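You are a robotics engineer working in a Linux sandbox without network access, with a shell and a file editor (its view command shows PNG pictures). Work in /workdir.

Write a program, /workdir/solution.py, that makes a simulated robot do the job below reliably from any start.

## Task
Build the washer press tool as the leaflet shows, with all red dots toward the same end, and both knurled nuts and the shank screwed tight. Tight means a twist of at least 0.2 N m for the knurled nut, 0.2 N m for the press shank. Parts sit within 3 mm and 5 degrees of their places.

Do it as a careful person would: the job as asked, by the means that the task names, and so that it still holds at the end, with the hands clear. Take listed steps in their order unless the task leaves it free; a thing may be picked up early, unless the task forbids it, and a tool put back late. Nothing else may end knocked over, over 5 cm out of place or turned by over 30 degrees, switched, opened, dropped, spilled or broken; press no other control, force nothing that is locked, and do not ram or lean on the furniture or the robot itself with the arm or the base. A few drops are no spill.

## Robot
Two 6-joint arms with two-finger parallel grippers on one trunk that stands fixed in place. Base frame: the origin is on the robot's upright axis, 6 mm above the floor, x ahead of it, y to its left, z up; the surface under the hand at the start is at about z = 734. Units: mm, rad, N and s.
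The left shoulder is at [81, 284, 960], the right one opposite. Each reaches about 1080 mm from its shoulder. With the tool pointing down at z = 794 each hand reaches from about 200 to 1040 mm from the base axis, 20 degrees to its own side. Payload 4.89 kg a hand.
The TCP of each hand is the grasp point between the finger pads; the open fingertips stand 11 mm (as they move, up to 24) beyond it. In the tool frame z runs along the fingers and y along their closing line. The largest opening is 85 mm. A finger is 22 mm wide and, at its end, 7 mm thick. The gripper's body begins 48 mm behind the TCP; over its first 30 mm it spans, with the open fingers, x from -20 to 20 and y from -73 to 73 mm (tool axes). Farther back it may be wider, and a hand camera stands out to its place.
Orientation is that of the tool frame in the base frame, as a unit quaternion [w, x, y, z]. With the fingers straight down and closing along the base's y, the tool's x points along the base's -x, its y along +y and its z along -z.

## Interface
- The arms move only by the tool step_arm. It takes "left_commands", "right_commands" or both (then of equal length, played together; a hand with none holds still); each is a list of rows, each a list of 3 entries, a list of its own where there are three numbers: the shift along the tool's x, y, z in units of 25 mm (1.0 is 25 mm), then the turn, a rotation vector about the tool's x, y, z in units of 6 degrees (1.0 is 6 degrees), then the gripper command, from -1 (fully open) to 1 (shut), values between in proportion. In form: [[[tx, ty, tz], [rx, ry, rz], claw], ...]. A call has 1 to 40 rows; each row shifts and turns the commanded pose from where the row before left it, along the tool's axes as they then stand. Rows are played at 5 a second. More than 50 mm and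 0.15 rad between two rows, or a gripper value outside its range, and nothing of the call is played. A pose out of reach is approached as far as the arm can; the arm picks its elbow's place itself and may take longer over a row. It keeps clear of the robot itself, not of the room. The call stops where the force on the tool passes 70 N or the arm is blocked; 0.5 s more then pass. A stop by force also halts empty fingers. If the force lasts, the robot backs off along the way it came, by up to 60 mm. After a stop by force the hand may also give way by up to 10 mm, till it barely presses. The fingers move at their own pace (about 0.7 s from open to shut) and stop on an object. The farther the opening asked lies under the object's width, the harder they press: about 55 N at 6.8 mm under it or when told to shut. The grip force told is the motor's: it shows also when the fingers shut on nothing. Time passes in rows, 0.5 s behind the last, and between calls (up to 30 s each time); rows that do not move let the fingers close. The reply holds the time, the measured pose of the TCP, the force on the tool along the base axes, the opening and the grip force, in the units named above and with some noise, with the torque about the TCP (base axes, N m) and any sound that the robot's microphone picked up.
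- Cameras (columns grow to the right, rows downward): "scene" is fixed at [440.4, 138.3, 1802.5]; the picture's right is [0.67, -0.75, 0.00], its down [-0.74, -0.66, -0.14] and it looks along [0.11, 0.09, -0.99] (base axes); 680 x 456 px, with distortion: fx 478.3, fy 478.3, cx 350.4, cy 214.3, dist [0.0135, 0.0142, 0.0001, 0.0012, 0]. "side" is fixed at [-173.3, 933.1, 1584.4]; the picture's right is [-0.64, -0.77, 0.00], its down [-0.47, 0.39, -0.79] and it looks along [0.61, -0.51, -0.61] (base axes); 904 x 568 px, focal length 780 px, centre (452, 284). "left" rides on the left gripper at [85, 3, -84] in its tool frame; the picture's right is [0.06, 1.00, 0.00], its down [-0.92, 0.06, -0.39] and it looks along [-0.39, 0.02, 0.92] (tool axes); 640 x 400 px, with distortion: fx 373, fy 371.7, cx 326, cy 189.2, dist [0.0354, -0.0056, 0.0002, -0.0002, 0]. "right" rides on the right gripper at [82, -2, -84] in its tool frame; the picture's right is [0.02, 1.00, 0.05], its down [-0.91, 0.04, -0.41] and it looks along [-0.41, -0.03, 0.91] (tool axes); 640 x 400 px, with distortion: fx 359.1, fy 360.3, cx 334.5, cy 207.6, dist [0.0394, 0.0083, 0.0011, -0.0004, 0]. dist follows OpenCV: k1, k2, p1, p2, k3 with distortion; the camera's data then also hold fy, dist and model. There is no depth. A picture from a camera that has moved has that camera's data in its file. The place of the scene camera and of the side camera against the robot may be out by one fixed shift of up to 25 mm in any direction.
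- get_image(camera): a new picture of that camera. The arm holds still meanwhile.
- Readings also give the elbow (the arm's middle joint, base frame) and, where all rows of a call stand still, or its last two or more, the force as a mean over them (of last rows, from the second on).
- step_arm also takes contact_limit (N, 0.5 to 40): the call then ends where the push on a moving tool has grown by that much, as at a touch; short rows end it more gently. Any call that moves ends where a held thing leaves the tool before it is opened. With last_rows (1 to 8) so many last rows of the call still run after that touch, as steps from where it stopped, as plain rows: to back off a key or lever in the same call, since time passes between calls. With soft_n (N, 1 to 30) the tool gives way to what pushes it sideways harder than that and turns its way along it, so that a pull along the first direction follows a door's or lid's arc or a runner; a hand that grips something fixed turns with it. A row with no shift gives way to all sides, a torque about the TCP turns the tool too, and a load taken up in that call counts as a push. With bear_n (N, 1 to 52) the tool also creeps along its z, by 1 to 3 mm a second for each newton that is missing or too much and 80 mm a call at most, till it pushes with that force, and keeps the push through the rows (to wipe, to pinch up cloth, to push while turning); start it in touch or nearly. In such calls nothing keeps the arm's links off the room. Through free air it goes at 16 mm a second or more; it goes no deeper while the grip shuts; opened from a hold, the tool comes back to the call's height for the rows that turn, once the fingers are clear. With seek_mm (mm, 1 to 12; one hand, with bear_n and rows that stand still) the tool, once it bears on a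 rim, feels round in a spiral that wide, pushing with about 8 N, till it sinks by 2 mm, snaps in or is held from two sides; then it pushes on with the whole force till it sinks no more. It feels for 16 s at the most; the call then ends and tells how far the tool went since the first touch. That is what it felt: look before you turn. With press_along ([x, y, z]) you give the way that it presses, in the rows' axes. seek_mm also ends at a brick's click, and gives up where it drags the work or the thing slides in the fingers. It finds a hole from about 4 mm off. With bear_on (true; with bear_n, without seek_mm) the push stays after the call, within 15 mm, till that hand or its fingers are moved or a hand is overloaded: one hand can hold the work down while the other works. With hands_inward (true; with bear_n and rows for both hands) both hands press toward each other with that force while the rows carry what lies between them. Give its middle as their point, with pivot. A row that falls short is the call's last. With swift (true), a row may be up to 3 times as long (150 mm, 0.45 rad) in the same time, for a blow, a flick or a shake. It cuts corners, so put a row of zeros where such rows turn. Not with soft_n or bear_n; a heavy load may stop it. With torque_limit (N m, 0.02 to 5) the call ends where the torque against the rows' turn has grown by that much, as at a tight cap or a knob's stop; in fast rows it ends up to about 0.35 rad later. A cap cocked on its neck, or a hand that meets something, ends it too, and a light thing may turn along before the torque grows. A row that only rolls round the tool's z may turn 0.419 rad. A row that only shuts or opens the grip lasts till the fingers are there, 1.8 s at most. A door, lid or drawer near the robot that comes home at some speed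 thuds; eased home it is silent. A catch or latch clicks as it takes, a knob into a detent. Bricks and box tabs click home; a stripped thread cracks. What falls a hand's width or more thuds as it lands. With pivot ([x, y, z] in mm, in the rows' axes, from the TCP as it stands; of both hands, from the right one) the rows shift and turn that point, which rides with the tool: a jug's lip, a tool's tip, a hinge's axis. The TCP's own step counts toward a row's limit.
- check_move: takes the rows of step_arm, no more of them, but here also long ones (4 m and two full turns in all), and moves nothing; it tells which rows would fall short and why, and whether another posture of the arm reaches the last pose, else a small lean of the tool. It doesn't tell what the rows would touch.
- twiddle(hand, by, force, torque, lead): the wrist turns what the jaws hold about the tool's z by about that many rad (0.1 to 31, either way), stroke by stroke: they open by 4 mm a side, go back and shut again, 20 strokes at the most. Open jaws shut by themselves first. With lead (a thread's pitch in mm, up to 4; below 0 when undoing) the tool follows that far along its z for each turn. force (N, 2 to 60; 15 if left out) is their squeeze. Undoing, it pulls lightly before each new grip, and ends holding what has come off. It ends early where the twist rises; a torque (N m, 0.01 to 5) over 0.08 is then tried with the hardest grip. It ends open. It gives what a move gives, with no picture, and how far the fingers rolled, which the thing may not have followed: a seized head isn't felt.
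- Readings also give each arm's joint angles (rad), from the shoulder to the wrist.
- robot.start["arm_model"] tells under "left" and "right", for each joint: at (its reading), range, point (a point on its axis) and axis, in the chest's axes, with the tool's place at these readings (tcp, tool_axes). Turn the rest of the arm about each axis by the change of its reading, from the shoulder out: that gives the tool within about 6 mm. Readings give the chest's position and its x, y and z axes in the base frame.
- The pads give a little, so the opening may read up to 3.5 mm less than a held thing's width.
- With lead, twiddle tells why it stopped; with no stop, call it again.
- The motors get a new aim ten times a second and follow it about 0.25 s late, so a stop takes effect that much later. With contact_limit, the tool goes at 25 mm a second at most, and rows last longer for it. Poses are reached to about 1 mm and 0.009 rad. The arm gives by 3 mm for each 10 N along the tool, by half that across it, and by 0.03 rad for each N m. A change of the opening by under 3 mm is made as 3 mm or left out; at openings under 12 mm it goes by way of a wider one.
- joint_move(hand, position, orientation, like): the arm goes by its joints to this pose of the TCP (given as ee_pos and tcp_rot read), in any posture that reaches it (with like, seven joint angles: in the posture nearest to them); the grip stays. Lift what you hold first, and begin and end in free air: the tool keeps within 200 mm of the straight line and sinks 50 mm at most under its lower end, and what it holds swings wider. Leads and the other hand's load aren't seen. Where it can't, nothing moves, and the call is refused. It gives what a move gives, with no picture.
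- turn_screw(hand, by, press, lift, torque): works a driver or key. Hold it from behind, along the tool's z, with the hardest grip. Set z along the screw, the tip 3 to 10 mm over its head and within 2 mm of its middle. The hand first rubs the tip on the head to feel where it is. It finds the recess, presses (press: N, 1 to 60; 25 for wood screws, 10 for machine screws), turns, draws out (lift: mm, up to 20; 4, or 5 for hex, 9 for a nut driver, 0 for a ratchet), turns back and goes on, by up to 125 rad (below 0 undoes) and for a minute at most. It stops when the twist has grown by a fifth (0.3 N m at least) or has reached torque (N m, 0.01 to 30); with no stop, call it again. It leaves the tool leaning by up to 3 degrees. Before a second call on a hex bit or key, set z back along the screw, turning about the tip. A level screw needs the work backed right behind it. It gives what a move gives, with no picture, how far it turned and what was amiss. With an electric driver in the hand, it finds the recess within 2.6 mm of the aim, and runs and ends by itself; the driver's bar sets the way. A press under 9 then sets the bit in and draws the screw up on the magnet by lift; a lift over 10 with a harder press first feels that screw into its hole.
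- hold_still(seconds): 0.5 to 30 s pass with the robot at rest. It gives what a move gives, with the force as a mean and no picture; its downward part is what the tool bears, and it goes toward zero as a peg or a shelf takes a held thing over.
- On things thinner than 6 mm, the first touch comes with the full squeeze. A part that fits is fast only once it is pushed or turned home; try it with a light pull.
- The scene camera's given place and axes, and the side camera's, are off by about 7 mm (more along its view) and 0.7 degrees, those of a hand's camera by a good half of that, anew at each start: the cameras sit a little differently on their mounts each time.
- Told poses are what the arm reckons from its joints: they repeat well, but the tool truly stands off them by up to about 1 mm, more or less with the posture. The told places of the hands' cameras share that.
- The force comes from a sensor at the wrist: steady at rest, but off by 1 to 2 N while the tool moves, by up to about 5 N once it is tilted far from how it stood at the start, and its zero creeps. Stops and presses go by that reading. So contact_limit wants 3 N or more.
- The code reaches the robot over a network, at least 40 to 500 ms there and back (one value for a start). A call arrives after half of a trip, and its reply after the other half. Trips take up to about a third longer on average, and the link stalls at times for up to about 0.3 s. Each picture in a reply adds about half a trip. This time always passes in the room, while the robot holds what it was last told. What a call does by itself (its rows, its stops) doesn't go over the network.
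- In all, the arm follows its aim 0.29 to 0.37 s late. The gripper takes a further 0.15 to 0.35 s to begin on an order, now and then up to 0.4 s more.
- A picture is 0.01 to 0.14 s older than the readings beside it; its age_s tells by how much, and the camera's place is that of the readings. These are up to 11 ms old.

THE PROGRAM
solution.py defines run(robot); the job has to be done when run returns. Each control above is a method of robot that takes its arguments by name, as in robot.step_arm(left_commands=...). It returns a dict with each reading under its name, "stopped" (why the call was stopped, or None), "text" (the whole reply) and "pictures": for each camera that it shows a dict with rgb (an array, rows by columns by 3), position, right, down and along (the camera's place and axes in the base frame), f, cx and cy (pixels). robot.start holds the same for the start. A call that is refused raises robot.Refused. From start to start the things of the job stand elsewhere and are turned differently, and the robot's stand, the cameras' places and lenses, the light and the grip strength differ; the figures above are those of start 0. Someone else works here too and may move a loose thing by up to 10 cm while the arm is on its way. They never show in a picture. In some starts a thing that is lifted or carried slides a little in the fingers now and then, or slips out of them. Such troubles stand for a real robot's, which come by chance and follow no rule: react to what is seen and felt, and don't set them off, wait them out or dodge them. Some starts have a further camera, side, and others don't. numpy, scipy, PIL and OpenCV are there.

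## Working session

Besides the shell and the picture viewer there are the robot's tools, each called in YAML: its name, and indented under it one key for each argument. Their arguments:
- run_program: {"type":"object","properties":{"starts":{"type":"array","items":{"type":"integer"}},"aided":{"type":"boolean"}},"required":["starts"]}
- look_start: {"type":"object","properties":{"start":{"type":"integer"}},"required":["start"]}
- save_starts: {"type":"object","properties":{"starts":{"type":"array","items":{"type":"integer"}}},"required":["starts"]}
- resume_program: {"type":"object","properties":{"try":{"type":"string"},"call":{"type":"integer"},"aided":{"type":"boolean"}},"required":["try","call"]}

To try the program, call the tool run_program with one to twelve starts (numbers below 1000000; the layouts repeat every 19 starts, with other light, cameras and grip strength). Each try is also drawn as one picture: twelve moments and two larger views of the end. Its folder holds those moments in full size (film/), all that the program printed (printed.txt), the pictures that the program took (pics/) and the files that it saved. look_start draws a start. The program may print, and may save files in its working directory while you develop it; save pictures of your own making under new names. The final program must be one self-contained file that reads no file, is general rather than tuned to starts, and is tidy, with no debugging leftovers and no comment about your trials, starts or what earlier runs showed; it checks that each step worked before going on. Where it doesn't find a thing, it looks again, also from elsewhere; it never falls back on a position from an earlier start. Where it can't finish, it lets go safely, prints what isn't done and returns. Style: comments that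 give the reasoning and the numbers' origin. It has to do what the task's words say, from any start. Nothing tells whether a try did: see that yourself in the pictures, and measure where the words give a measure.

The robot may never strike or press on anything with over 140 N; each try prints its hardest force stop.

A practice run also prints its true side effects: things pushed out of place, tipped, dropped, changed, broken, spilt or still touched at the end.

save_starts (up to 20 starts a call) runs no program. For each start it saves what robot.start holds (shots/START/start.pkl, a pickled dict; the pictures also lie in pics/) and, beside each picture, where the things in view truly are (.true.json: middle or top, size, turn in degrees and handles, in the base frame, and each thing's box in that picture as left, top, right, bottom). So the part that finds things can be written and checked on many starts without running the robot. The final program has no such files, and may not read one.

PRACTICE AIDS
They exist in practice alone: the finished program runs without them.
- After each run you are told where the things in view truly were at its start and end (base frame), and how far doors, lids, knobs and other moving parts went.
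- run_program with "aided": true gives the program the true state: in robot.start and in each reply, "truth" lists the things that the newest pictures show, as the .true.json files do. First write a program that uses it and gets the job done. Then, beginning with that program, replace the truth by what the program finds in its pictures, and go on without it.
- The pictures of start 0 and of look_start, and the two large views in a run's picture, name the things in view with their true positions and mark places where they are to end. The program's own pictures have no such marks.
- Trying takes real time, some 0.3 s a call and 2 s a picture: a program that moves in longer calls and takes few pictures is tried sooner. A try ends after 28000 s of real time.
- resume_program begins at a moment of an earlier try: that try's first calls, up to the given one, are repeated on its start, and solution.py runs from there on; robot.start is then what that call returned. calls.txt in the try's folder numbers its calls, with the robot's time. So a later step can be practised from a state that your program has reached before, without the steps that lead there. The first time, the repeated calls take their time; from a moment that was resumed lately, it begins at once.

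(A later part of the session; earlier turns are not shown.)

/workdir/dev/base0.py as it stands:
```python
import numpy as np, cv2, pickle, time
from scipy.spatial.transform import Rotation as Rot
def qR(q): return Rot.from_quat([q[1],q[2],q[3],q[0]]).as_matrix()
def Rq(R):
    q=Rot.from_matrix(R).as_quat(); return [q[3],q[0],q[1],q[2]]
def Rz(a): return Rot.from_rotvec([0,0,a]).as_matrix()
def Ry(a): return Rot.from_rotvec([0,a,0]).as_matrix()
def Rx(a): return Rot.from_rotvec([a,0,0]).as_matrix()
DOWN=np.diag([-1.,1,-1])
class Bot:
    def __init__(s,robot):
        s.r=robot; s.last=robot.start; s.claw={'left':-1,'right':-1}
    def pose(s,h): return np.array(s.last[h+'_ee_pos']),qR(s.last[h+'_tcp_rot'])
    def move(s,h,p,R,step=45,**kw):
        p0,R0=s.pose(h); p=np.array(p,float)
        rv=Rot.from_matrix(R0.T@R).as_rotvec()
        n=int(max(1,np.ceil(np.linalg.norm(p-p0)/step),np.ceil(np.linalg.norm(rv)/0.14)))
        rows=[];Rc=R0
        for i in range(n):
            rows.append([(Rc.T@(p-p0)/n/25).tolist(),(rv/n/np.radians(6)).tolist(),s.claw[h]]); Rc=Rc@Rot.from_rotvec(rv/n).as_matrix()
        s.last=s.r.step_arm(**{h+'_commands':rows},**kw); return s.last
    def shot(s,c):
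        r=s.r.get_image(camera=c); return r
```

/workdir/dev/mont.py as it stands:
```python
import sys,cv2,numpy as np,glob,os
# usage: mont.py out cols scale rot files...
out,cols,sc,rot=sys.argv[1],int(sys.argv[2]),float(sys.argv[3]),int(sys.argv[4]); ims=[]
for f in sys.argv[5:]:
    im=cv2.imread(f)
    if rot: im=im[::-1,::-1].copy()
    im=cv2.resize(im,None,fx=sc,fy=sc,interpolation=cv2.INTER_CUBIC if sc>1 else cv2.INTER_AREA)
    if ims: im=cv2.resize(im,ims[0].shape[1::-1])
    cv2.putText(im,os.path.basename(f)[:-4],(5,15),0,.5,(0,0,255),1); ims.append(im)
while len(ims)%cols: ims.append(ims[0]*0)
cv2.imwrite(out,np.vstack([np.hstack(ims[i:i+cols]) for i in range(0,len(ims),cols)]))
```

View /workdir/dev/a.jpg

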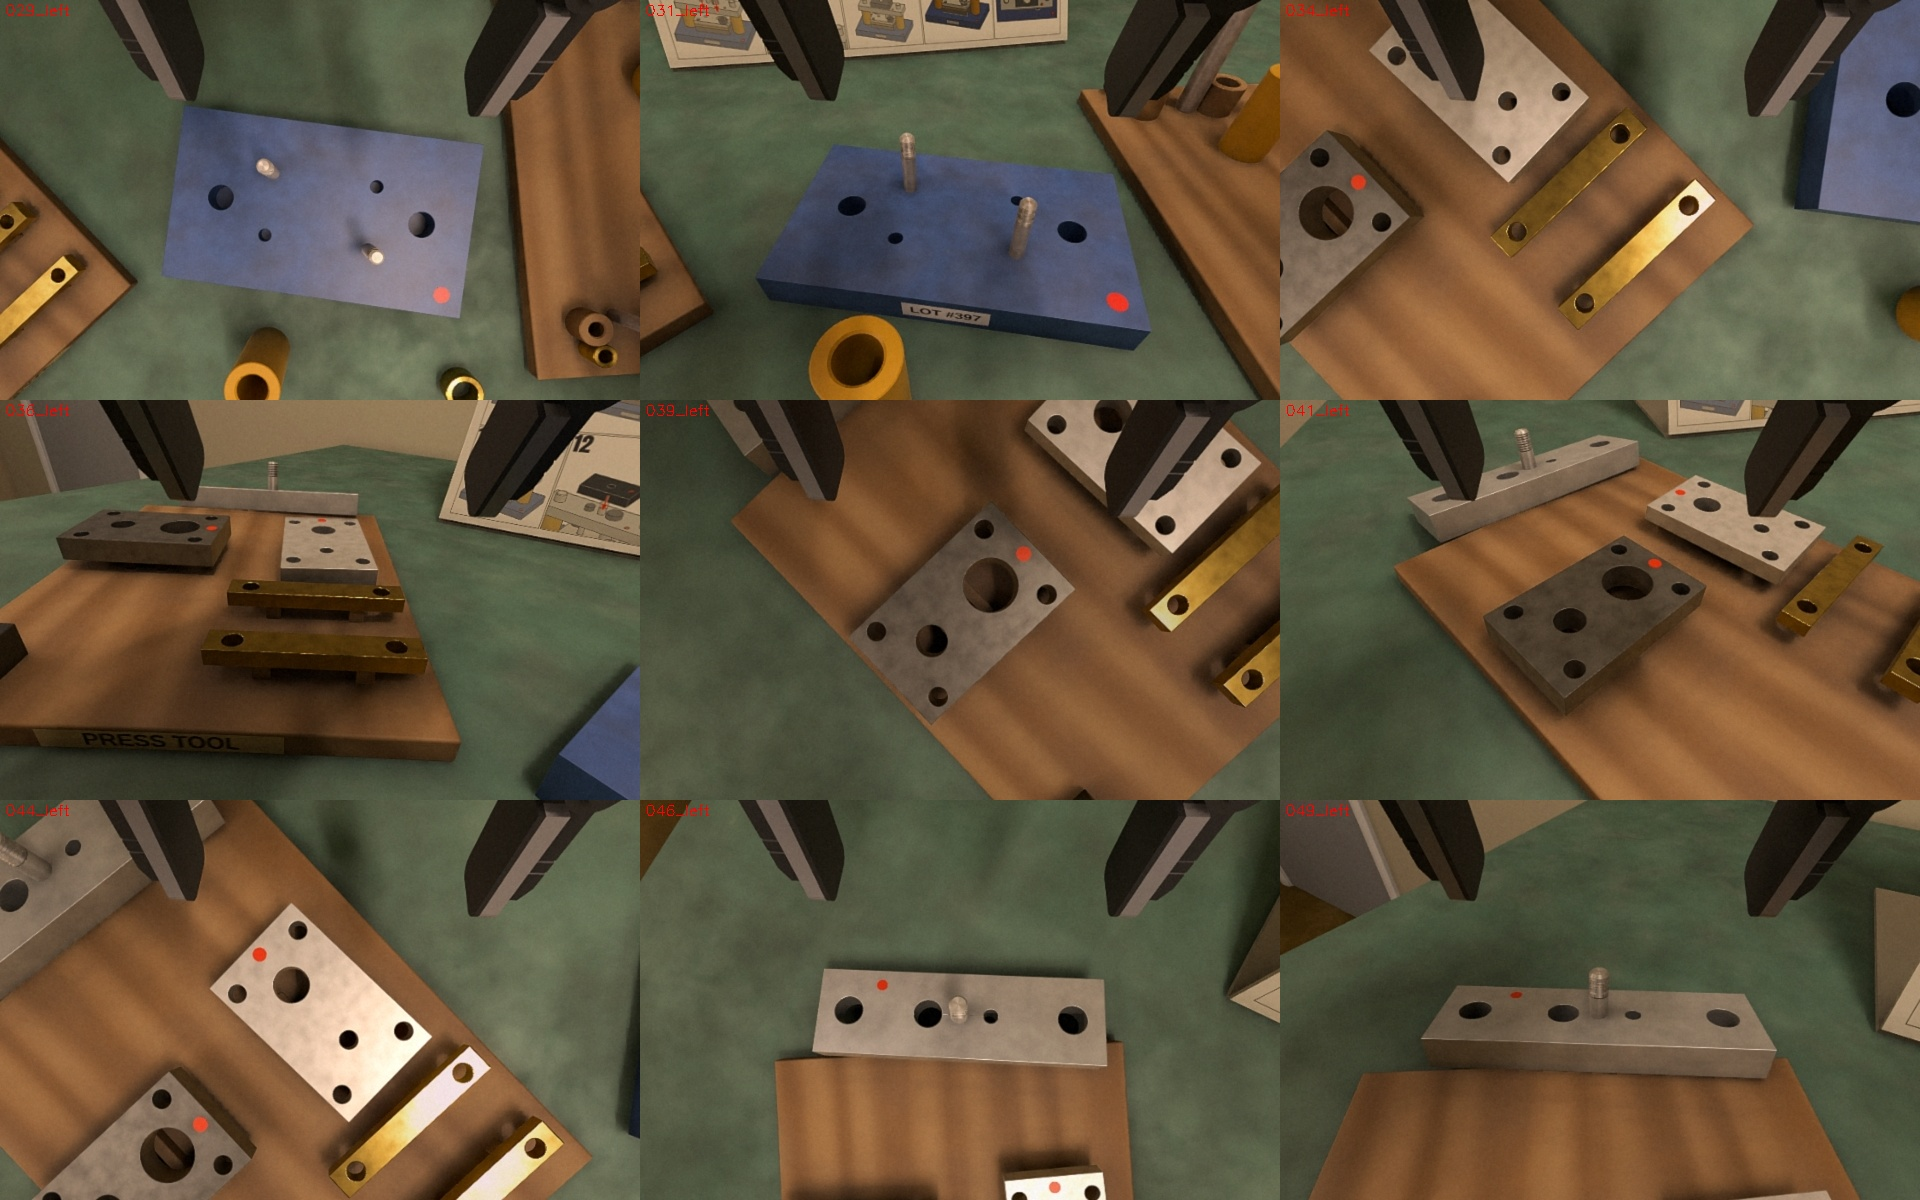

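View /workdir/dev/b.jpg

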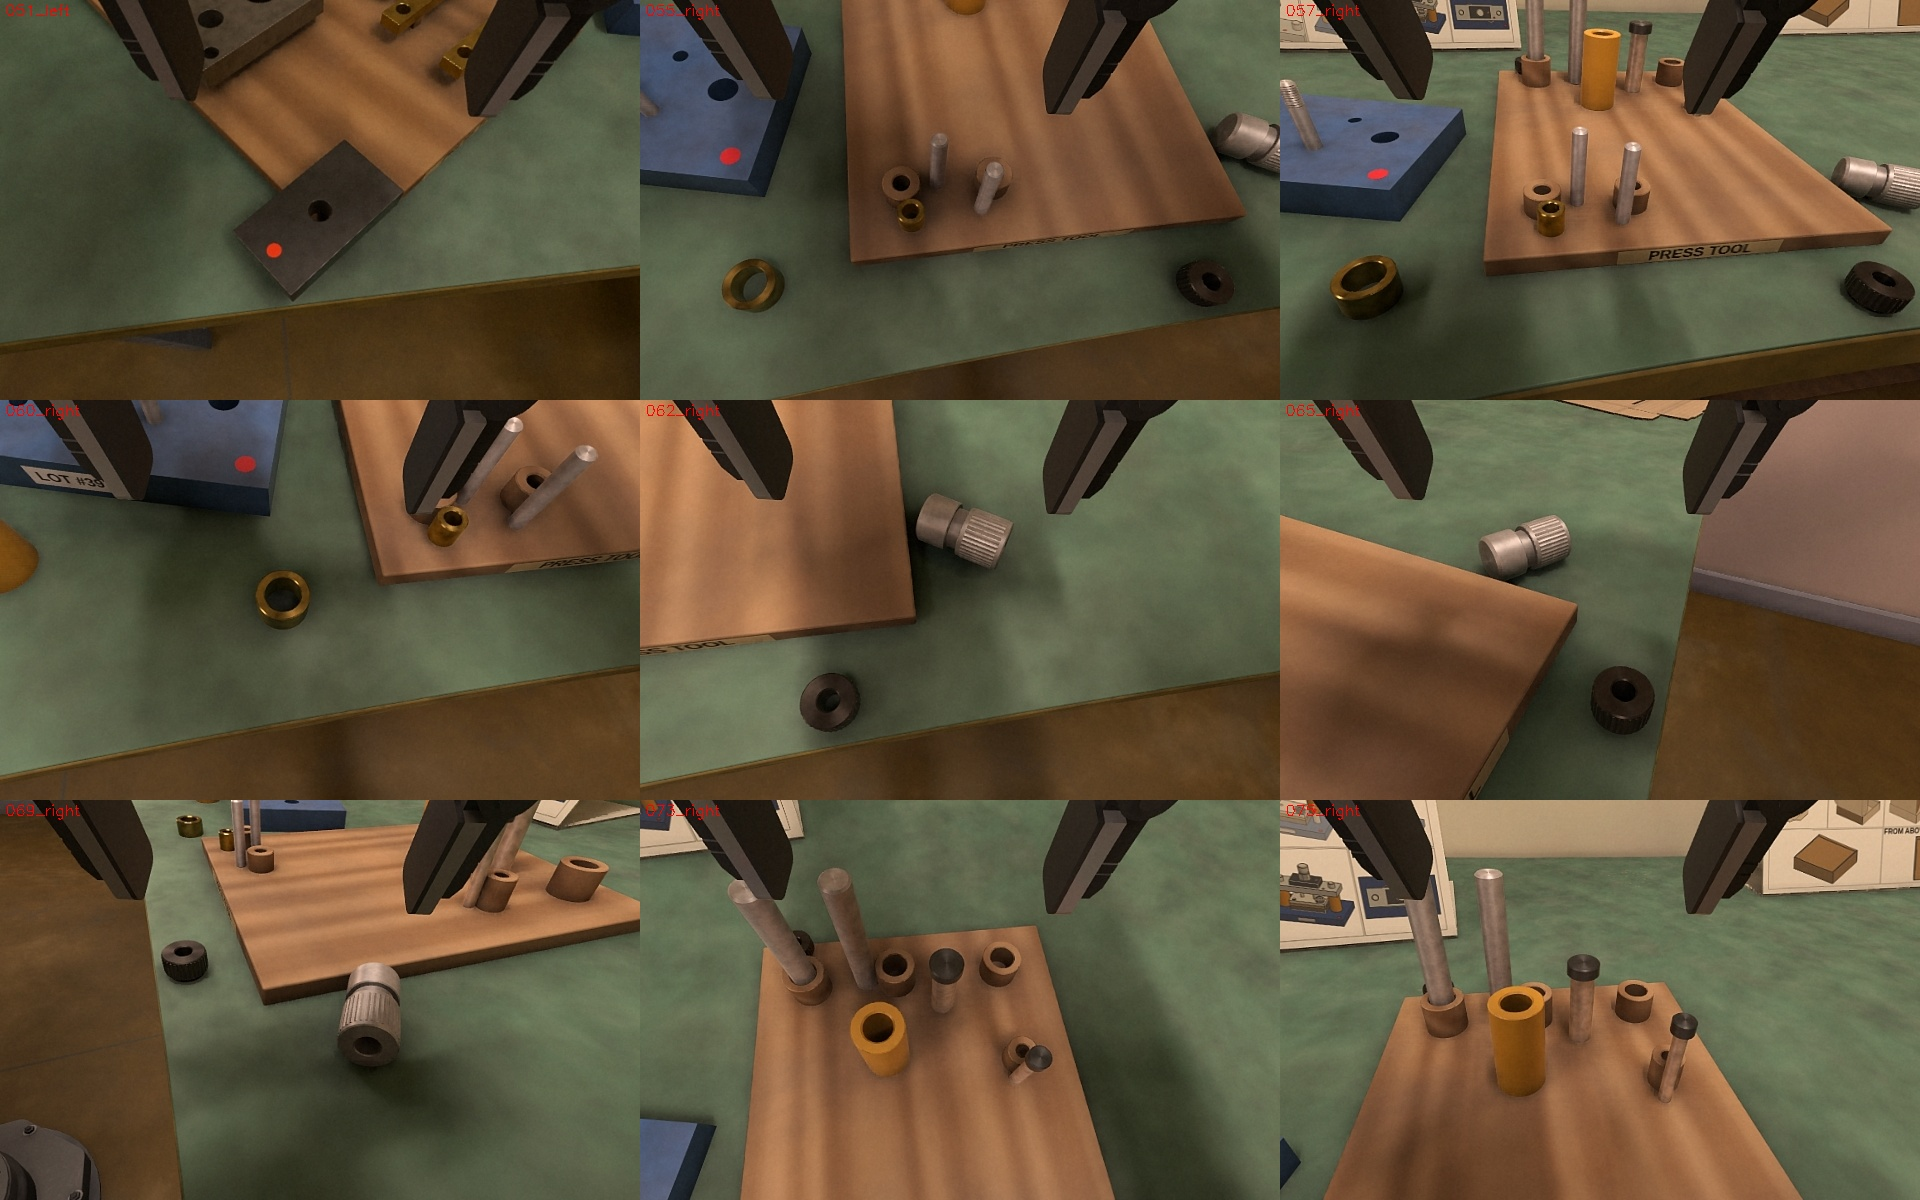

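```bash
cd /workdir; python3 - <<'EOF'
import pickle,numpy as np,json,glob
for s in range(20):
    d=pickle.load(open(f'shots/{s}/start.pkl','rb'))
    seen={}
    for f in glob.glob(f'shots/{s}/pics/*.true.json'):
        for t in json.load(open(f))['things']: seen[(t['name'],tuple(t['centre']))]=t
    A=np.array(d['chest axes']).T; c=np.array(d['chest position'])
    L=c+A@d['arm_model']['left']['point'][0]; R=c+A@d['arm_model']['right']['point'][0]
    out=[]
    for t in seen.values():
        p=np.array(t['centre']); dl=np.hypot(*(p-L)[:2]); dr=np.hypot(*(p-R)[:2])
        if 'bolster' in t['name']: b=(round(dl),round(dr),t['foot_top_z'][0])
        elif min(dl,dr)>850: out.append((t['name'],round(dl),round(dr)))
    pl=d['pictures']
    print(s,L.round(),R.round(),b,out,[(pl[k]['rgb'].shape[:2],pl[k]['f']) for k in ('left','right','scene')],pl['scene']['position'].round(), d['left_ee_pos'],d['right_ee_pos'])
from scipy.spatial.transform import Rotation as Rot
for s in range(0,20,3):
    d=pickle.load(open(f'shots/{s}/start.pkl','rb'))
    for h in ('left','right'):
        q=d[h+'_tcp_rot'];R=Rot.from_quat(q[1:]+q[:1]).as_matrix();p=d['pictures'][h]
        print(s,h,(R.T@(p['position']-d[h+'_ee_pos'])).round(),(R.T@p['along']).round(2),(R.T@p['right']).round(2),p['dist'])
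EOF
```

```text
0 [ 60. 420. 960.] [  60. -420.  960.] (636, 839, 734.0) [] [((400, 640), 373.0), ((400, 640), 359.1), ((456, 680), 478.3)] [ 440.  138. 1802.] [601.7, 368.3, 982.4] [552.6, -94.6, 1005.5]
1 [ 60. 420. 960.] [  60. -420.  960.] (853, 853, 744.0) [('guide pillar', 1077, 864), ('large die ring', 1098, 900)] [((400, 640), 310.6), ((400, 640), 325.3), ((456, 680), 570.6)] [ 492.  -88. 1809.] [708.5, 305.9, 993.5] [536.5, -253.3, 1031.5]
2 [ 60. 420. 960.] [  60. -420.  960.] (824, 772, 741.0) [] [((400, 640), 351.5), ((400, 640), 355.0), ((456, 680), 421.5)] [ 591.   89. 1775.] [643.6, 69.6, 988.4] [589.4, -408.1, 996.5]
3 [ 60. 420. 960.] [  60. -420.  960.] (721, 799, 731.0) [] [((400, 640), 340.8), ((400, 640), 342.1), ((456, 680), 540.8)] [ 762.  161. 1838.] [615.5, 249.5, 977.9] [537.5, -276.9, 1003.8]
4 [ 60. 420. 960.] [  60. -420.  960.] (767, 835, 730.0) [('small die ring', 994, 922), ('urethane spring', 1083, 902)] [((400, 640), 310.6), ((400, 640), 339.4), ((456, 680), 490.5)] [ 541.   32. 1842.] [637.8, 258.6, 1006.6] [637.3, -256.8, 978.7]
5 [ 60. 420. 960.] [  60. -420.  960.] (829, 796, 743.0) [] [((400, 640), 297.6), ((400, 640), 313.3), ((456, 680), 385.0)] [ 698. -127. 1884.] [681.4, 244.6, 997.9] [498.8, -255.3, 1061.0]
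6 [ 60. 420. 960.] [  60. -420.  960.] (824, 707, 739.0) [('punch plate', 882, 951)] [((400, 640), 355.6), ((400, 640), 314.1), ((456, 680), 483.6)] [ 490. -391. 1734.] [560.6, 10.7, 1073.8] [476.6, -356.7, 1013.3]
7 [ 60. 420. 960.] [  60. -420.  960.] (780, 887, 744.0) [('urethane spring', 864, 981)] [((400, 640), 281.3), ((400, 640), 330.0), ((456, 680), 557.8)] [ 533.  174. 1846.] [622.9, 188.0, 1046.7] [546.8, -254.2, 1064.2]
8 [ 60. 420. 960.] [  60. -420.  960.] (912, 940, 746.0) [('punch plate', 911, 1249), ('small die ring', 1186, 876), ('guide pillar', 1041, 894), ('guide pillar', 1058, 879)] [((400, 640), 337.6), ((400, 640), 308.1), ((456, 680), 579.3)] [ 519. -101. 1803.] [529.6, 184.4, 1086.2] [517.9, -212.3, 1064.5]
9 [ 60. 420. 960.] [  60. -420.  960.] (912, 710, 748.0) [('punch plate', 877, 1001)] [((400, 640), 324.8), ((400, 640), 283.6), ((456, 680), 465.1)] [ 747. -430. 1861.] [560.7, -8.6, 1074.1] [512.3, -520.5, 1069.5]
10 [ 60. 420. 960.] [  60. -420.  960.] (824, 762, 745.0) [] [((400, 640), 295.0), ((400, 640), 308.6), ((456, 680), 474.4)] [ 837. -258. 1822.] [584.9, 108.8, 1060.8] [538.3, -335.6, 994.5]
11 [ 60. 420. 960.] [  60. -420.  960.] (780, 693, 749.0) [('urethane spring', 904, 864)] [((400, 640), 334.6), ((400, 640), 310.7), ((456, 680), 572.0)] [ 258. -233. 1782.] [559.6, 29.0, 1048.0] [449.9, -408.1, 1070.1]
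12 [ 60. 420. 960.] [  60. -420.  960.] (707, 864, 736.0) [] [((400, 640), 314.4), ((400, 640), 294.6), ((456, 680), 461.6)] [ 523. -232. 1770.] [578.9, 423.3, 1007.8] [528.5, -185.3, 994.4]
13 [ 60. 420. 960.] [  60. -420.  960.] (813, 843, 736.0) [] [((400, 640), 351.2), ((400, 640), 346.8), ((456, 680), 473.6)] [ 545.  330. 1816.] [631.0, 217.7, 1002.2] [521.4, -205.2, 1039.8]
14 [ 60. 420. 960.] [  60. -420.  960.] (751, 889, 731.0) [('guide pillar', 943, 876)] [((400, 640), 355.9), ((400, 640), 334.8), ((456, 680), 570.3)] [ 516.  201. 1844.] [526.3, 347.7, 1028.2] [666.2, -185.6, 1029.2]
15 [ 60. 420. 960.] [  60. -420.  960.] (794, 764, 735.0) [('punch plate', 870, 1078)] [((400, 640), 309.2), ((400, 640), 345.3), ((456, 680), 543.1)] [ 486.  147. 1855.] [549.0, 112.5, 1002.3] [546.6, -280.9, 1082.8]
16 [ 60. 420. 960.] [  60. -420.  960.] (892, 912, 735.0) [('punch plate', 882, 1170), ('guide pillar', 1090, 925), ('guide pillar', 1146, 922)] [((400, 640), 354.2), ((400, 640), 354.4), ((456, 680), 529.2)] [ 564. -303. 1775.] [671.7, 158.6, 985.4] [639.1, -379.2, 984.6]
17 [ 60. 420. 960.] [  60. -420.  960.] (925, 882, 745.0) [('stripper plate', 870, 1016), ('punch plate', 986, 1227), ('guide pillar', 1103, 862)] [((400, 640), 346.6), ((400, 640), 325.5), ((456, 680), 512.7)] [ 574.  238. 1822.] [549.0, 113.2, 1028.4] [541.9, -386.3, 1092.0]
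18 [ 60. 420. 960.] [  60. -420.  960.] (862, 884, 738.0) [('punch plate', 880, 1150), ('small die ring', 1215, 868), ('guide pillar', 1061, 860), ('urethane spring', 1009, 965), ('guide pillar', 1110, 851)] [((400, 640), 328.1), ((400, 640), 332.1), ((456, 680), 551.6)] [ 601.  -40. 1819.] [648.5, 307.8, 1062.4] [620.0, -329.7, 1037.0]
19 [ 60. 420. 960.] [  60. -420.  960.] (636, 839, 734.0) [] [((400, 640), 334.7), ((400, 640), 365.3), ((456, 680), 515.1)] [ 333.  167. 1780.] [634.1, 489.1, 1085.2] [549.8, -109.9, 1011.1]
0 left [ 84.   2. -84.] [-0.38  0.02  0.92] [ 0.06  1.   -0.  ] [ 0.0354 -0.0056  0.0002 -0.0002  0.    ]
0 right [ 82.  -3. -82.] [-0.41 -0.03  0.91] [0.02 1.   0.05] [ 0.0394  0.0083  0.0011 -0.0004  0.    ]
3 left [ 78.  -5. -80.] [-0.49 -0.03  0.87] [-0.07  1.   -0.  ] [0.0116 0.0148 0.0005 0.0007 0.    ]
3 right [ 82.  -1. -76.] [-0.44 -0.06  0.9 ] [-0.06  1.    0.04] [ 0.0168  0.0003 -0.0005 -0.0018  0.    ]
6 left [ 76.  -2. -82.] [-0.49  0.06  0.87] [-0.01  1.   -0.07] [-0.0203 -0.004  -0.0011  0.0002  0.    ]
6 right [ 85.   1. -83.] [-0.37  0.04  0.93] [-0.02  1.   -0.05] [-0.0091  0.0076  0.0011  0.0006  0.    ]
9 left [ 79.  -5. -82.] [-0.4   0.02  0.91] [ 0.    1.   -0.02] [ 0.0433 -0.0028 -0.0017  0.0002  0.    ]
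9 right [ 79.  -1. -82.] [-0.39  0.    0.92] [0.07 1.   0.02] [ 0.0557 -0.0064 -0.0001 -0.0002  0.    ]
12 left [ 78.   5. -82.] [-0.45  0.06  0.89] [-0.06  0.99 -0.09] [-0.0104  0.0149 -0.0001  0.0005  0.    ]
12 right [ 76.   2. -80.] [-0.4   0.01  0.92] [-0.    1.   -0.01] [-0.0189  0.0167  0.0019 -0.0007  0.    ]
15 left [ 82.  -6. -84.] [-0.43 -0.05  0.9 ] [-0.09  1.    0.01] [ 0.0521 -0.0106 -0.0008 -0.0015  0.    ]
15 right [ 83.  -0. -83.] [-0.43  0.06  0.9 ] [ 0.01  1.   -0.06] [0.0513 0.002  0.001  0.0003 0.    ]
18 left [ 82.   5. -83.] [-0.49 -0.01  0.87] [-0.03  1.   -0.01] [ 0.0305 -0.0007  0.0005  0.0014  0.    ]
18 right [ 84.  -0. -81.] [-0.42 -0.01  0.91] [-0.06  1.   -0.02] [0.0008 0.0135 0.001  0.0004 0.    ]
```

```bash
cd /workdir
cat dev/base0.py > solution.py; cat >> solution.py <<'EOF'
def run(robot):
    b=Bot(robot)
    np.set_printoptions(precision=2,suppress=True)
    def err(h,p,R):
        p0,R0=b.pose(h); return p0-p, Rot.from_matrix(R0@R.T).as_rotvec()*1000
    b.move('right',[500,-400,1000],DOWN)
    for p,yaw in (([650,180,950],0),([700,100,930],1.0),([600,200,920],-.6)):
        R=Rz(yaw)@DOWN
        for k in range(4):
            t=time.time(); r=b.move('left',p,R); print('err',*err('left',p,R),r['time'],round(time.time()-t,2))
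        for k in range(2):
            b.last=robot.step_arm(left_commands=[[[0,0,0],[0,0,0],-1]]); print('  zero',*err('left',p,R))
        b.last=robot.hold_still(seconds=1); print('  hold',*err('left',p,R))
    for d in (.1,.1,.1,-.1,-.1,-.1,.3,-.3,.3,1,-1):
        b.last=robot.step_arm(left_commands=[[[d/25,0,0],[0,0,0],-1]]); print(d,R.T@err('left',p,R)[0],b.last['left_ft_force'])
    for w in (60,40,20,12,8,0,30):
        b.claw['left']=1-2*w/85
        b.last=robot.step_arm(left_commands=[[[0,0,0],[0,0,0],b.claw['left']]]); print(w,b.last['left_grip_width'],b.last['left_grasp_force'],b.last['time']); r=b.shot('left')
    print(r['text']); print(r['taken']); print([t['name'] for t in r['truth']])
    # push the bolster from behind with the fingers
    b.claw['left']=-.5
    b.move('left',[740,178,900],DOWN); b.move('left',[740,178,790],DOWN)
    r=b.move('left',[740,178,740],DOWN,step=2,contact_limit=5); print(r['stopped'],r['left_ee_pos'],r['left_ft_force'],r['left_grip_width'])
    b.last=r=robot.step_arm(left_commands=[[[0,0,0],[0,0,0],-.5]]*3); print(r['stopped'],r['left_ee_pos'],r['left_ft_force'])
    z=r['left_ee_pos'][2]+6
    b.move('left',[740,178,z],DOWN)
    r=b.move('left',[700,178,z],DOWN,step=3); print(r['stopped'],r['left_ee_pos'],r['left_ft_force'])
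    b.move('left',[720,178,z],DOWN);b.move('left',[720,178,950],DOWN);b.move('left',[500,450,1000],DOWN)
    b.move('right',[570,-160,880],DOWN); r=b.shot('right'); print(r['truth'])
EOF
```

```text
(no output)
```

run_program:
  starts: [0]
  aided: true

```text
start 0: the program ran to its end; ended at 91 s after 58 calls; force stops 0; side effects: none; picture: runs/003_start0/film.png
truly, at the start (base frame, mm): press tool bolster middle [648.0, 178.0, 765.0], turned -94.0 degrees; die plate middle [569.0, 524.0, 762.0], turned -43.0 degrees; stripper plate middle [653.0, 446.0, 760.0], turned 50.0 degrees; punch plate middle [712.0, 583.0, 763.0], turned 131.0 degrees; backing plate middle [442.0, 466.0, 754.0], turned 137.0 degrees; locating dowel middle [592.0, -17.0, 770.0], turned -148.0 degrees; small die ring middle [569.0, -4.0, 753.0], turned 141.0 degrees; strip guide middle [604.0, 401.0, 759.0], turned -43.0 degrees; guide pillar middle [795.0, 27.0, 803.0], turned 144.0 degrees; urethane spring middle [547.0, 209.0, 765.0], turned 67.0 degrees; small punch middle [732.0, -125.0, 778.0], turned 85.0 degrees; locating dowel middle [578.0, -43.0, 770.0], turned 171.0 degrees; large die ring middle [532.0, 75.0, 741.0], turned -24.0 degrees; strip guide middle [571.0, 366.0, 759.0], turned -43.0 degrees; guide pillar middle [804.0, -13.0, 803.0], turned -23.0 degrees; urethane spring middle [746.0, -34.0, 777.0], turned -145.0 degrees
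truly, at the end (base frame, mm): press tool bolster middle [634.0, 175.0, 765.0], turned -90.0 degrees; die plate middle [569.0, 524.0, 762.0], turned -43.0 degrees; stripper plate middle [653.0, 446.0, 760.0], turned 50.0 degrees; punch plate middle [712.0, 583.0, 763.0], turned 131.0 degrees; backing plate middle [442.0, 466.0, 754.0], turned 137.0 degrees; locating dowel middle [592.0, -17.0, 770.0], turned -148.0 degrees; small die ring middle [569.0, -4.0, 753.0], turned 141.0 degrees; strip guide middle [604.0, 401.0, 759.0], turned -43.0 degrees; guide pillar middle [795.0, 27.0, 803.0], turned 144.0 degrees; urethane spring middle [547.0, 209.0, 765.0], turned 67.0 degrees; small punch middle [732.0, -125.0, 778.0], turned 85.0 degrees; locating dowel middle [578.0, -43.0, 770.0], turned 171.0 degrees; large die ring middle [532.0, 75.0, 741.0], turned -24.0 degrees; strip guide middle [571.0, 366.0, 759.0], turned -43.0 degrees; guide pillar middle [804.0, -13.0, 803.0], turned -23.0 degrees; urethane spring middle [746.0, -34.0, 777.0], turned -145.0 degrees
ed; the commanded pose now lies on the row's line, as far along as the tool got [740.1, 178.4, 751.5] [-0.2, -0.3, 0.7] 64.0
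None [740.1, 178.4, 751.5] [-0.1, 0.0, 0.4]
None [702.2, 178.1, 757.8] [4.9, -0.4, -1.9]
[{'name': 'press tool bolster', 'centre': [634.0, 175.0, 765.0], 'size': [196.0, 114.0, 63.0], 'yaw': -90.0, 'tilt': 0, 'foot_top_z': [734.0, 797.0]}, {'name': 'die plate', 'centre': [569.0, 524.0, 762.0], 'size': [91.0, 56.0, 14.0], 'yaw': -43.0, 'tilt': 0, 'foot_top_z': [754.0, 769.0]}, {'name': 'stripper plate', 'centre': [653.0, 446.0, 760.0], 'size': [91.0, 56.0, 10.0], 'yaw': 50.0, 'tilt': 0, 'foot_top_z': [754.0, 765.0]}, {'name': 'punch plate', 'centre': [712.0, 583.0, 763.0], 'size': [169.0, 52.0, 44.0], 'yaw': 131.0, 'tilt': 14, 'foot_top_z': [734.0, 793.0]}, {'name': 'backing plate', 'centre': [442.0, 466.0, 754.0], 'size': [74.0, 41.0, 17.0], 'yaw': 137.0, 'tilt': 0, 'foot_top_z': [746.0, 763.0]}, {'name': 'locating dowel', 'centre': [592.0, -17.0, 770.0], 'size': [8.0, 8.0, 47.0], 'yaw': -148.0, 'tilt': 0, 'foot_top_z': [746.0, 794.0]}, {'name': 'small die ring', 'centre': [569.0, -4.0, 753.0], 'size': [14.0, 14.0, 14.0], 'yaw': 141.0, 'tilt': 0, 'foot_top_z': [746.0, 761.0]}, {'name': 'strip guide', 'centre': [604.0, 401.0, 759.0], 'size': [91.0, 14.0, 8.0], 'yaw': -43.0, 'tilt': 0, 'foot_top_z': [754.0, 763.0]}, {'name': 'guide pillar', 'centre': [795.0, 27.0, 803.0], 'size': [16.0, 16.0, 114.0], 'yaw': 144.0, 'tilt': 0, 'foot_top_z': [746.0, 860.0]}, {'name': 'urethane spring', 'centre': [547.0, 209.0, 765.0], 'size': [31.0, 31.0, 62.0], 'yaw': 67.0, 'tilt': 0, 'foot_top_z': [734.0, 796.0]}, {'name': 'small punch', 'centre': [732.0, -125.0, 778.0], 'size': [13.0, 13.0, 64.0], 'yaw': 85.0, 'tilt': 0, 'foot_top_z': [746.0, 810.0]}, {'name': 'locating dowel', 'centre': [578.0, -43.0, 770.0], 'size': [8.0, 8.0, 47.0], 'yaw': 171.0, 'tilt': 0, 'foot_top_z': [746.0, 794.0]},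 {'name': 'large die ring', 'centre': [532.0, 75.0, 741.0], 'size': [25.0, 25.0, 14.0], 'yaw': -24.0, 'tilt': 0, 'foot_top_z': [734.0, 748.0]}, {'name': 'strip guide', 'centre': [571.0, 366.0, 759.0], 'size': [91.0, 14.0, 8.0], 'yaw': -43.0, 'tilt': 0, 'foot_top_z': [754.0, 763.0]}, {'name': 'guide pillar', 'centre': [804.0, -13.0, 803.0], 'size': [16.0, 16.0, 114.0], 'yaw': -23.0, 'tilt': 0, 'foot_top_z': [746.0, 860.0]}, {'name': 'urethane spring', 'centre': [746.0, -34.0, 777.0], 'size': [31.0, 31.0, 62.0], 'yaw': -145.0, 'tilt': 0, 'foot_top_z': [746.0, 808.0]}]
```

```bash
cd /workdir; head -50 runs/003*/printed.txt | cut -c1-250
```

```text
err [-0.2 -0.5  0.1] [ 2.  2. -2.] 4.4 0.99
err [0.4 0.8 0. ] [-2.  0. -2.] 5.6 0.55
err [-0.4  0.1  0. ] [-2.  0.  6.] 6.8 0.79
err [-0.4  0.1  0. ] [-2.  0. -2.] 8.0 0.56
  zero [-0.4  0.1  0. ] [-2.  0. -2.]
  zero [-0.4  0.1  0. ] [-2.  0. -2.]
  hold [-0.4  0.1  0. ] [-2.  0. -2.]
err [ 0.4 -0.7 -0.8] [ 0.96 -1.76  6.04] 15.2 1.32
err [0.6 1.1 0.6] [ 5.27  2.88 -5.62] 16.5 0.59
err [ 0.5 -0.5 -0.4] [-2.55 -3.67  1.57] 17.8 0.53
err [-1.3 -0.4  0.7] [-2.55 -3.67  1.57] 19.0 0.7
  zero [-1.3 -0.4  0.5] [-1.75 -0.96  3.32]
  zero [-1.3 -0.4  0.5] [-1.75 -0.96  3.32]
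  hold [-1.3 -0.4  0.5] [-1.76 -0.96  1.57]
err [ 0.8  0.8 -0.5] [ 2.5   1.32 -7.44] 26.8 1.76
err [-0.1  0.1 -0.3] [2.5  1.32 3.3 ] 28.1 0.57
err [-0.1  0.2  0.5] [2.5  1.32 3.3 ] 29.2 0.56
err [ 0.6 -0.6 -0.6] [-3.68 -5.14  3.3 ] 30.4 0.8
  zero [ 0.5 -0.6 -0.6] [-3.68 -5.14  3.3 ]
  zero [ 0.5 -0.6 -0.6] [-3.68 -5.14  3.3 ]
  hold [ 0.5 -0.6 -0.6] [-3.68 -5.14  3.3 ]
0.1 [-0.75 -0.21  0.6 ] [0.0, -0.3, -0.1]
0.1 [-0.83 -0.16  0.6 ] [0.3, -0.2, -0.1]
0.1 [-0.75 -0.21  0.6 ] [0.0, -0.2, 0.1]
-0.1 [-0.75 -0.21  0.6 ] [-0.2, -0.3, -0.3]
-0.1 [-0.75 -0.21  0.6 ] [0.1, -0.3, -0.1]
-0.1 [-0.75 -0.21  0.6 ] [-0.2, -0.1, 0.0]
0.3 [-0.75 -0.21  0.6 ] [0.1, -0.2, -0.1]
-0.3 [-0.75 -0.21  0.6 ] [0.4, -0.1, -0.2]
0.3 [-0.75 -0.21  0.6 ] [0.2, -0.1, 0.2]
1 [0.11 0.17 0.3 ] [0.3, -0.5, 0.0]
-1 [0.06 0.08 0.4 ] [0.4, -0.8, -0.1]
60 60.5 0.1 50.4
40 40.5 0.1 52.7
20 20.5 0.1 55.0
12 12.4 0.1 57.3
8 8.9 0.2 59.4
0 0.0 44.4 61.5
30 30.0 0.0 64.0
taken

['press tool bolster', 'die plate', 'stripper plate', 'punch plate', 'backing plate', 'locating dowel', 'small die ring', 'strip guide', 'guide pillar', 'urethane spring', 'small punch', 'locating dowel', 'large die ring', 'strip guide', 'guide pilla
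stopped in row 23 (left hand): the force on the tool changed by as much as was asked; the commanded pose now lies on the row's line, as far along as the tool got [740.1, 178.4, 751.5] [-0.2, -0.3, 0.7] 64.0
None [740.1, 178.4, 751.5] [-0.1, 0.0, 0.4]
None [702.2, 178.1, 757.8] [4.9, -0.4, -1.9]
[{'name': 'press tool bolster', 'centre': [634.0, 175.0, 765.0], 'size': [196.0, 114.0, 63.0], 'yaw': -90.0, 'tilt': 0, 'foot_top_z': [734.0, 797.0]}, {'name': 'die plate', 'centre': [569.0, 524.0, 762.0], 'size': [91.0, 56.0, 14.0], 'yaw': -43.0, 't
```

```bash
cd /workdir; cat dev/base0.py > solution.py; cat >> solution.py <<'EOF'
def run(robot):
    b=Bot(robot); rng=np.random.default_rng(0)
    p,R=b.pose('left'); log=[]
    def step(d,rv,n=1,pad=0):
        nonlocal p,R
        rows=[]
        for i in range(n):
            rows.append([(R.T@d/n/25).tolist(),(R.T@rv/n/np.radians(6)).tolist(),-1]); R=Rot.from_rotvec(np.array(rv)/n).as_matrix()@R
        p=p+d
        r=robot.step_arm(left_commands=rows+[[[0,0,0],[0,0,0],-1]]*pad); log.append((p.copy(),R.copy(),r['left_ee_pos'],r['left_tcp_rot'],r['left_joint angles']))
    Z=np.zeros(3); E=np.eye(3)
    for k in range(3):
        for sg in (1,-1):
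            for i in range(12): step(E[k]*.25*sg,Z)
    for sg in (1,-1):
        for i in range(12): step(Z,E[2]*.002*sg)
    for i in range(40):
        s=[20,3,1,.5][i%4]; step(rng.normal(size=3)*s,rng.normal(size=3)*s*.004,3)
    pickle.dump((log,robot.start['arm_model']),open('log.pkl','wb'))
EOF
```

```text
(no output)
```

run_program:
  starts: [0,1]

```text
start 0: the program ran to its end; ended at 186 s after 136 calls; force stops 0; side effects: none; picture: runs/004_start0/film.png
truly, at the start (base frame, mm): press tool bolster middle [648.0, 178.0, 765.0], turned -94.0 degrees; die plate middle [569.0, 524.0, 762.0], turned -43.0 degrees; stripper plate middle [653.0, 446.0, 760.0], turned 50.0 degrees; punch plate middle [712.0, 583.0, 763.0], turned 131.0 degrees; backing plate middle [442.0, 466.0, 754.0], turned 137.0 degrees; locating dowel middle [592.0, -17.0, 770.0], turned -148.0 degrees; small die ring middle [569.0, -4.0, 753.0], turned 141.0 degrees; strip guide middle [604.0, 401.0, 759.0], turned -43.0 degrees; guide pillar middle [795.0, 27.0, 803.0], turned 144.0 degrees; urethane spring middle [547.0, 209.0, 765.0], turned 67.0 degrees; small punch middle [732.0, -125.0, 778.0], turned 85.0 degrees; locating dowel middle [578.0, -43.0, 770.0], turned 171.0 degrees; large die ring middle [532.0, 75.0, 741.0], turned -24.0 degrees; strip guide middle [571.0, 366.0, 759.0], turned -43.0 degrees; guide pillar middle [804.0, -13.0, 803.0], turned -23.0 degrees; urethane spring middle [746.0, -34.0, 777.0], turned -145.0 degrees
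truly, at the end (base frame, mm): press tool bolster middle [648.0, 178.0, 765.0], turned -94.0 degrees; die plate middle [569.0, 524.0, 762.0], turned -43.0 degrees; stripper plate middle [653.0, 446.0, 760.0], turned 50.0 degrees; punch plate middle [712.0, 583.0, 763.0], turned 131.0 degrees; backing plate middle [442.0, 466.0, 754.0], turned 137.0 degrees; locating dowel middle [592.0, -17.0, 770.0], turned -148.0 degrees; small die ring middle [569.0, -4.0, 753.0], turned 141.0 degrees; strip guide middle [604.0, 401.0, 759.0], turned -43.0 degrees; guide pillar middle [795.0, 27.0, 803.0], turned 144.0 degrees; urethane spring middle [547.0, 209.0, 765.0], turned 67.0 degrees; small punch middle [732.0, -125.0, 778.0], turned 85.0 degrees; locating dowel middle [578.0, -43.0, 770.0], turned 171.0 degrees; large die ring middle [532.0, 75.0, 741.0], turned -24.0 degrees; strip guide middle [571.0, 366.0, 759.0], turned -43.0 degrees; guide pillar middle [804.0, -13.0, 803.0], turned -23.0 degrees; urethane spring middle [746.0, -34.0, 777.0], turned -145.0 degrees

start 1: the program ran to its end; ended at 148 s after 136 calls; force stops 0; side effects: none; picture: runs/004_start1/film.png
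truly, at the start (base frame, mm): press tool bolster middle [802.0, 0.0, 776.0], turned -72.0 degrees; die plate middle [798.0, 336.0, 771.0], turned -54.0 degrees; stripper plate middle [749.0, 234.0, 769.0], turned -120.0 degrees; punch plate middle [878.0, 259.0, 778.0], turned -105.0 degrees; backing plate middle [728.0, 419.0, 765.0], turned 105.0 degrees; locating dowel middle [682.0, -235.0, 781.0], turned -103.0 degrees; small die ring middle [630.0, -64.0, 752.0], turned -152.0 degrees; strip guide middle [689.0, 274.0, 768.0], turned -120.0 degrees; guide pillar middle [906.0, -247.0, 814.0], turned 33.0 degrees; urethane spring middle [783.0, -217.0, 788.0], turned 148.0 degrees; small punch middle [839.0, -413.0, 789.0], turned 93.0 degrees; locating dowel middle [684.0, -288.0, 781.0], turned -178.0 degrees; large die ring middle [941.0, -235.0, 764.0], turned 173.0 degrees; strip guide middle [645.0, 300.0, 768.0], turned -120.0 degrees; guide pillar middle [891.0, -296.0, 814.0], turned -37.0 degrees; urethane spring middle [819.0, -319.0, 788.0], turned 8.0 degrees
truly, at the end (base frame, mm): press tool bolster middle [802.0, 0.0, 776.0], turned -72.0 degrees; die plate middle [798.0, 336.0, 771.0], turned -54.0 degrees; stripper plate middle [749.0, 234.0, 769.0], turned -120.0 degrees; punch plate middle [878.0, 259.0, 778.0], turned -105.0 degrees; backing plate middle [728.0, 419.0, 765.0], turned 105.0 degrees; locating dowel middle [682.0, -235.0, 781.0], turned -103.0 degrees; small die ring middle [630.0, -64.0, 752.0], turned -152.0 degrees; strip guide middle [689.0, 274.0, 768.0], turned -120.0 degrees; guide pillar middle [906.0, -247.0, 814.0], turned 33.0 degrees; urethane spring middle [783.0, -217.0, 788.0], turned 148.0 degrees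; small punch middle [839.0, -413.0, 789.0], turned 93.0 degrees; locating dowel middle [684.0, -288.0, 781.0], turned -178.0 degrees; large die ring middle [941.0, -235.0, 764.0], turned 173.0 degrees; strip guide middle [645.0, 300.0, 768.0], turned -120.0 degrees; guide pillar middle [891.0, -296.0, 814.0], turned -37.0 degrees; urethane spring middle [819.0, -319.0, 788.0], turned 8.0 degrees
```

```bash
cd /workdir; ls -la --time-style=full-iso runs/*/log.pkl; cat > dev/servo.py <<'EOF'
import pickle,glob,numpy as np,cv2
from scipy.spatial.transform import Rotation as Rot
from scipy.optimize import least_squares
np.set_printoptions(precision=2,suppress=True,linewidth=200)
ims=[]
for f in sorted(glob.glob('runs/00[45]*/log.pkl')):
    log,m=pickle.load(open(f,'rb')); m=m['left']; J=[0,1,3,4,5,6]
    def fk(q):
        p=np.array(m['tcp']);R=np.array(m['tool_axes']).T
        for j,a in list(zip(J,q))[::-1]:
            r=Rot.from_rotvec(np.array(m['axis'][j])*(a-m['at'][j])).as_matrix(); p=m['point'][j]+r@(p-m['point'][j]);R=r@R
        return p+[0,0,959.7],R
    Q=[];QC=[];P=[]
    for p,R,pm,qm,q in log:
        q=np.array(q)[J]
        def ik(p,R): return least_squares(lambda x:np.r_[fk(x)[0]-p,300*Rot.from_matrix(fk(x)[1]@R.T).as_rotvec()],q).x
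        QC.append(ik(p,R));Q.append(q);P.append(np.r_[pm-p,fk(q)[0]-pm])
    Q=np.array(Q);QC=np.array(QC);P=np.array(P)
    im=np.full((900,840,3),255,np.uint8)
    for j in range(9):
        y0=50+100*j; cv2.line(im,(0,y0),(840,y0),(200,200,200))
        if j<6: cur=[((QC[:96,j]-QC[0,j])*4000,(255,0,0)),((Q[:,j]-QC[:,j])*8000,(0,0,255))]
        else: cur=[(P[:,j-6]*40,(0,0,255)),(P[:,j-3]*40,(0,150,0))]
        for c,col in cur: cv2.polylines(im,[np.c_[np.arange(len(c))*6,y0-c].astype(np.int32)],0,col)
    ims.append(im)
cv2.imwrite('dev/a.png',np.hstack(ims))
EOF
python3 dev/servo.py
```

```text
-rw-r--r-- 1 agent agent 42517 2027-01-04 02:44:53.320816920 +0000 runs/004_start0/log.pkl
-rw-r--r-- 1 agent agent 42517 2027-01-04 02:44:32.029236201 +0000 runs/004_start1/log.pkl
```

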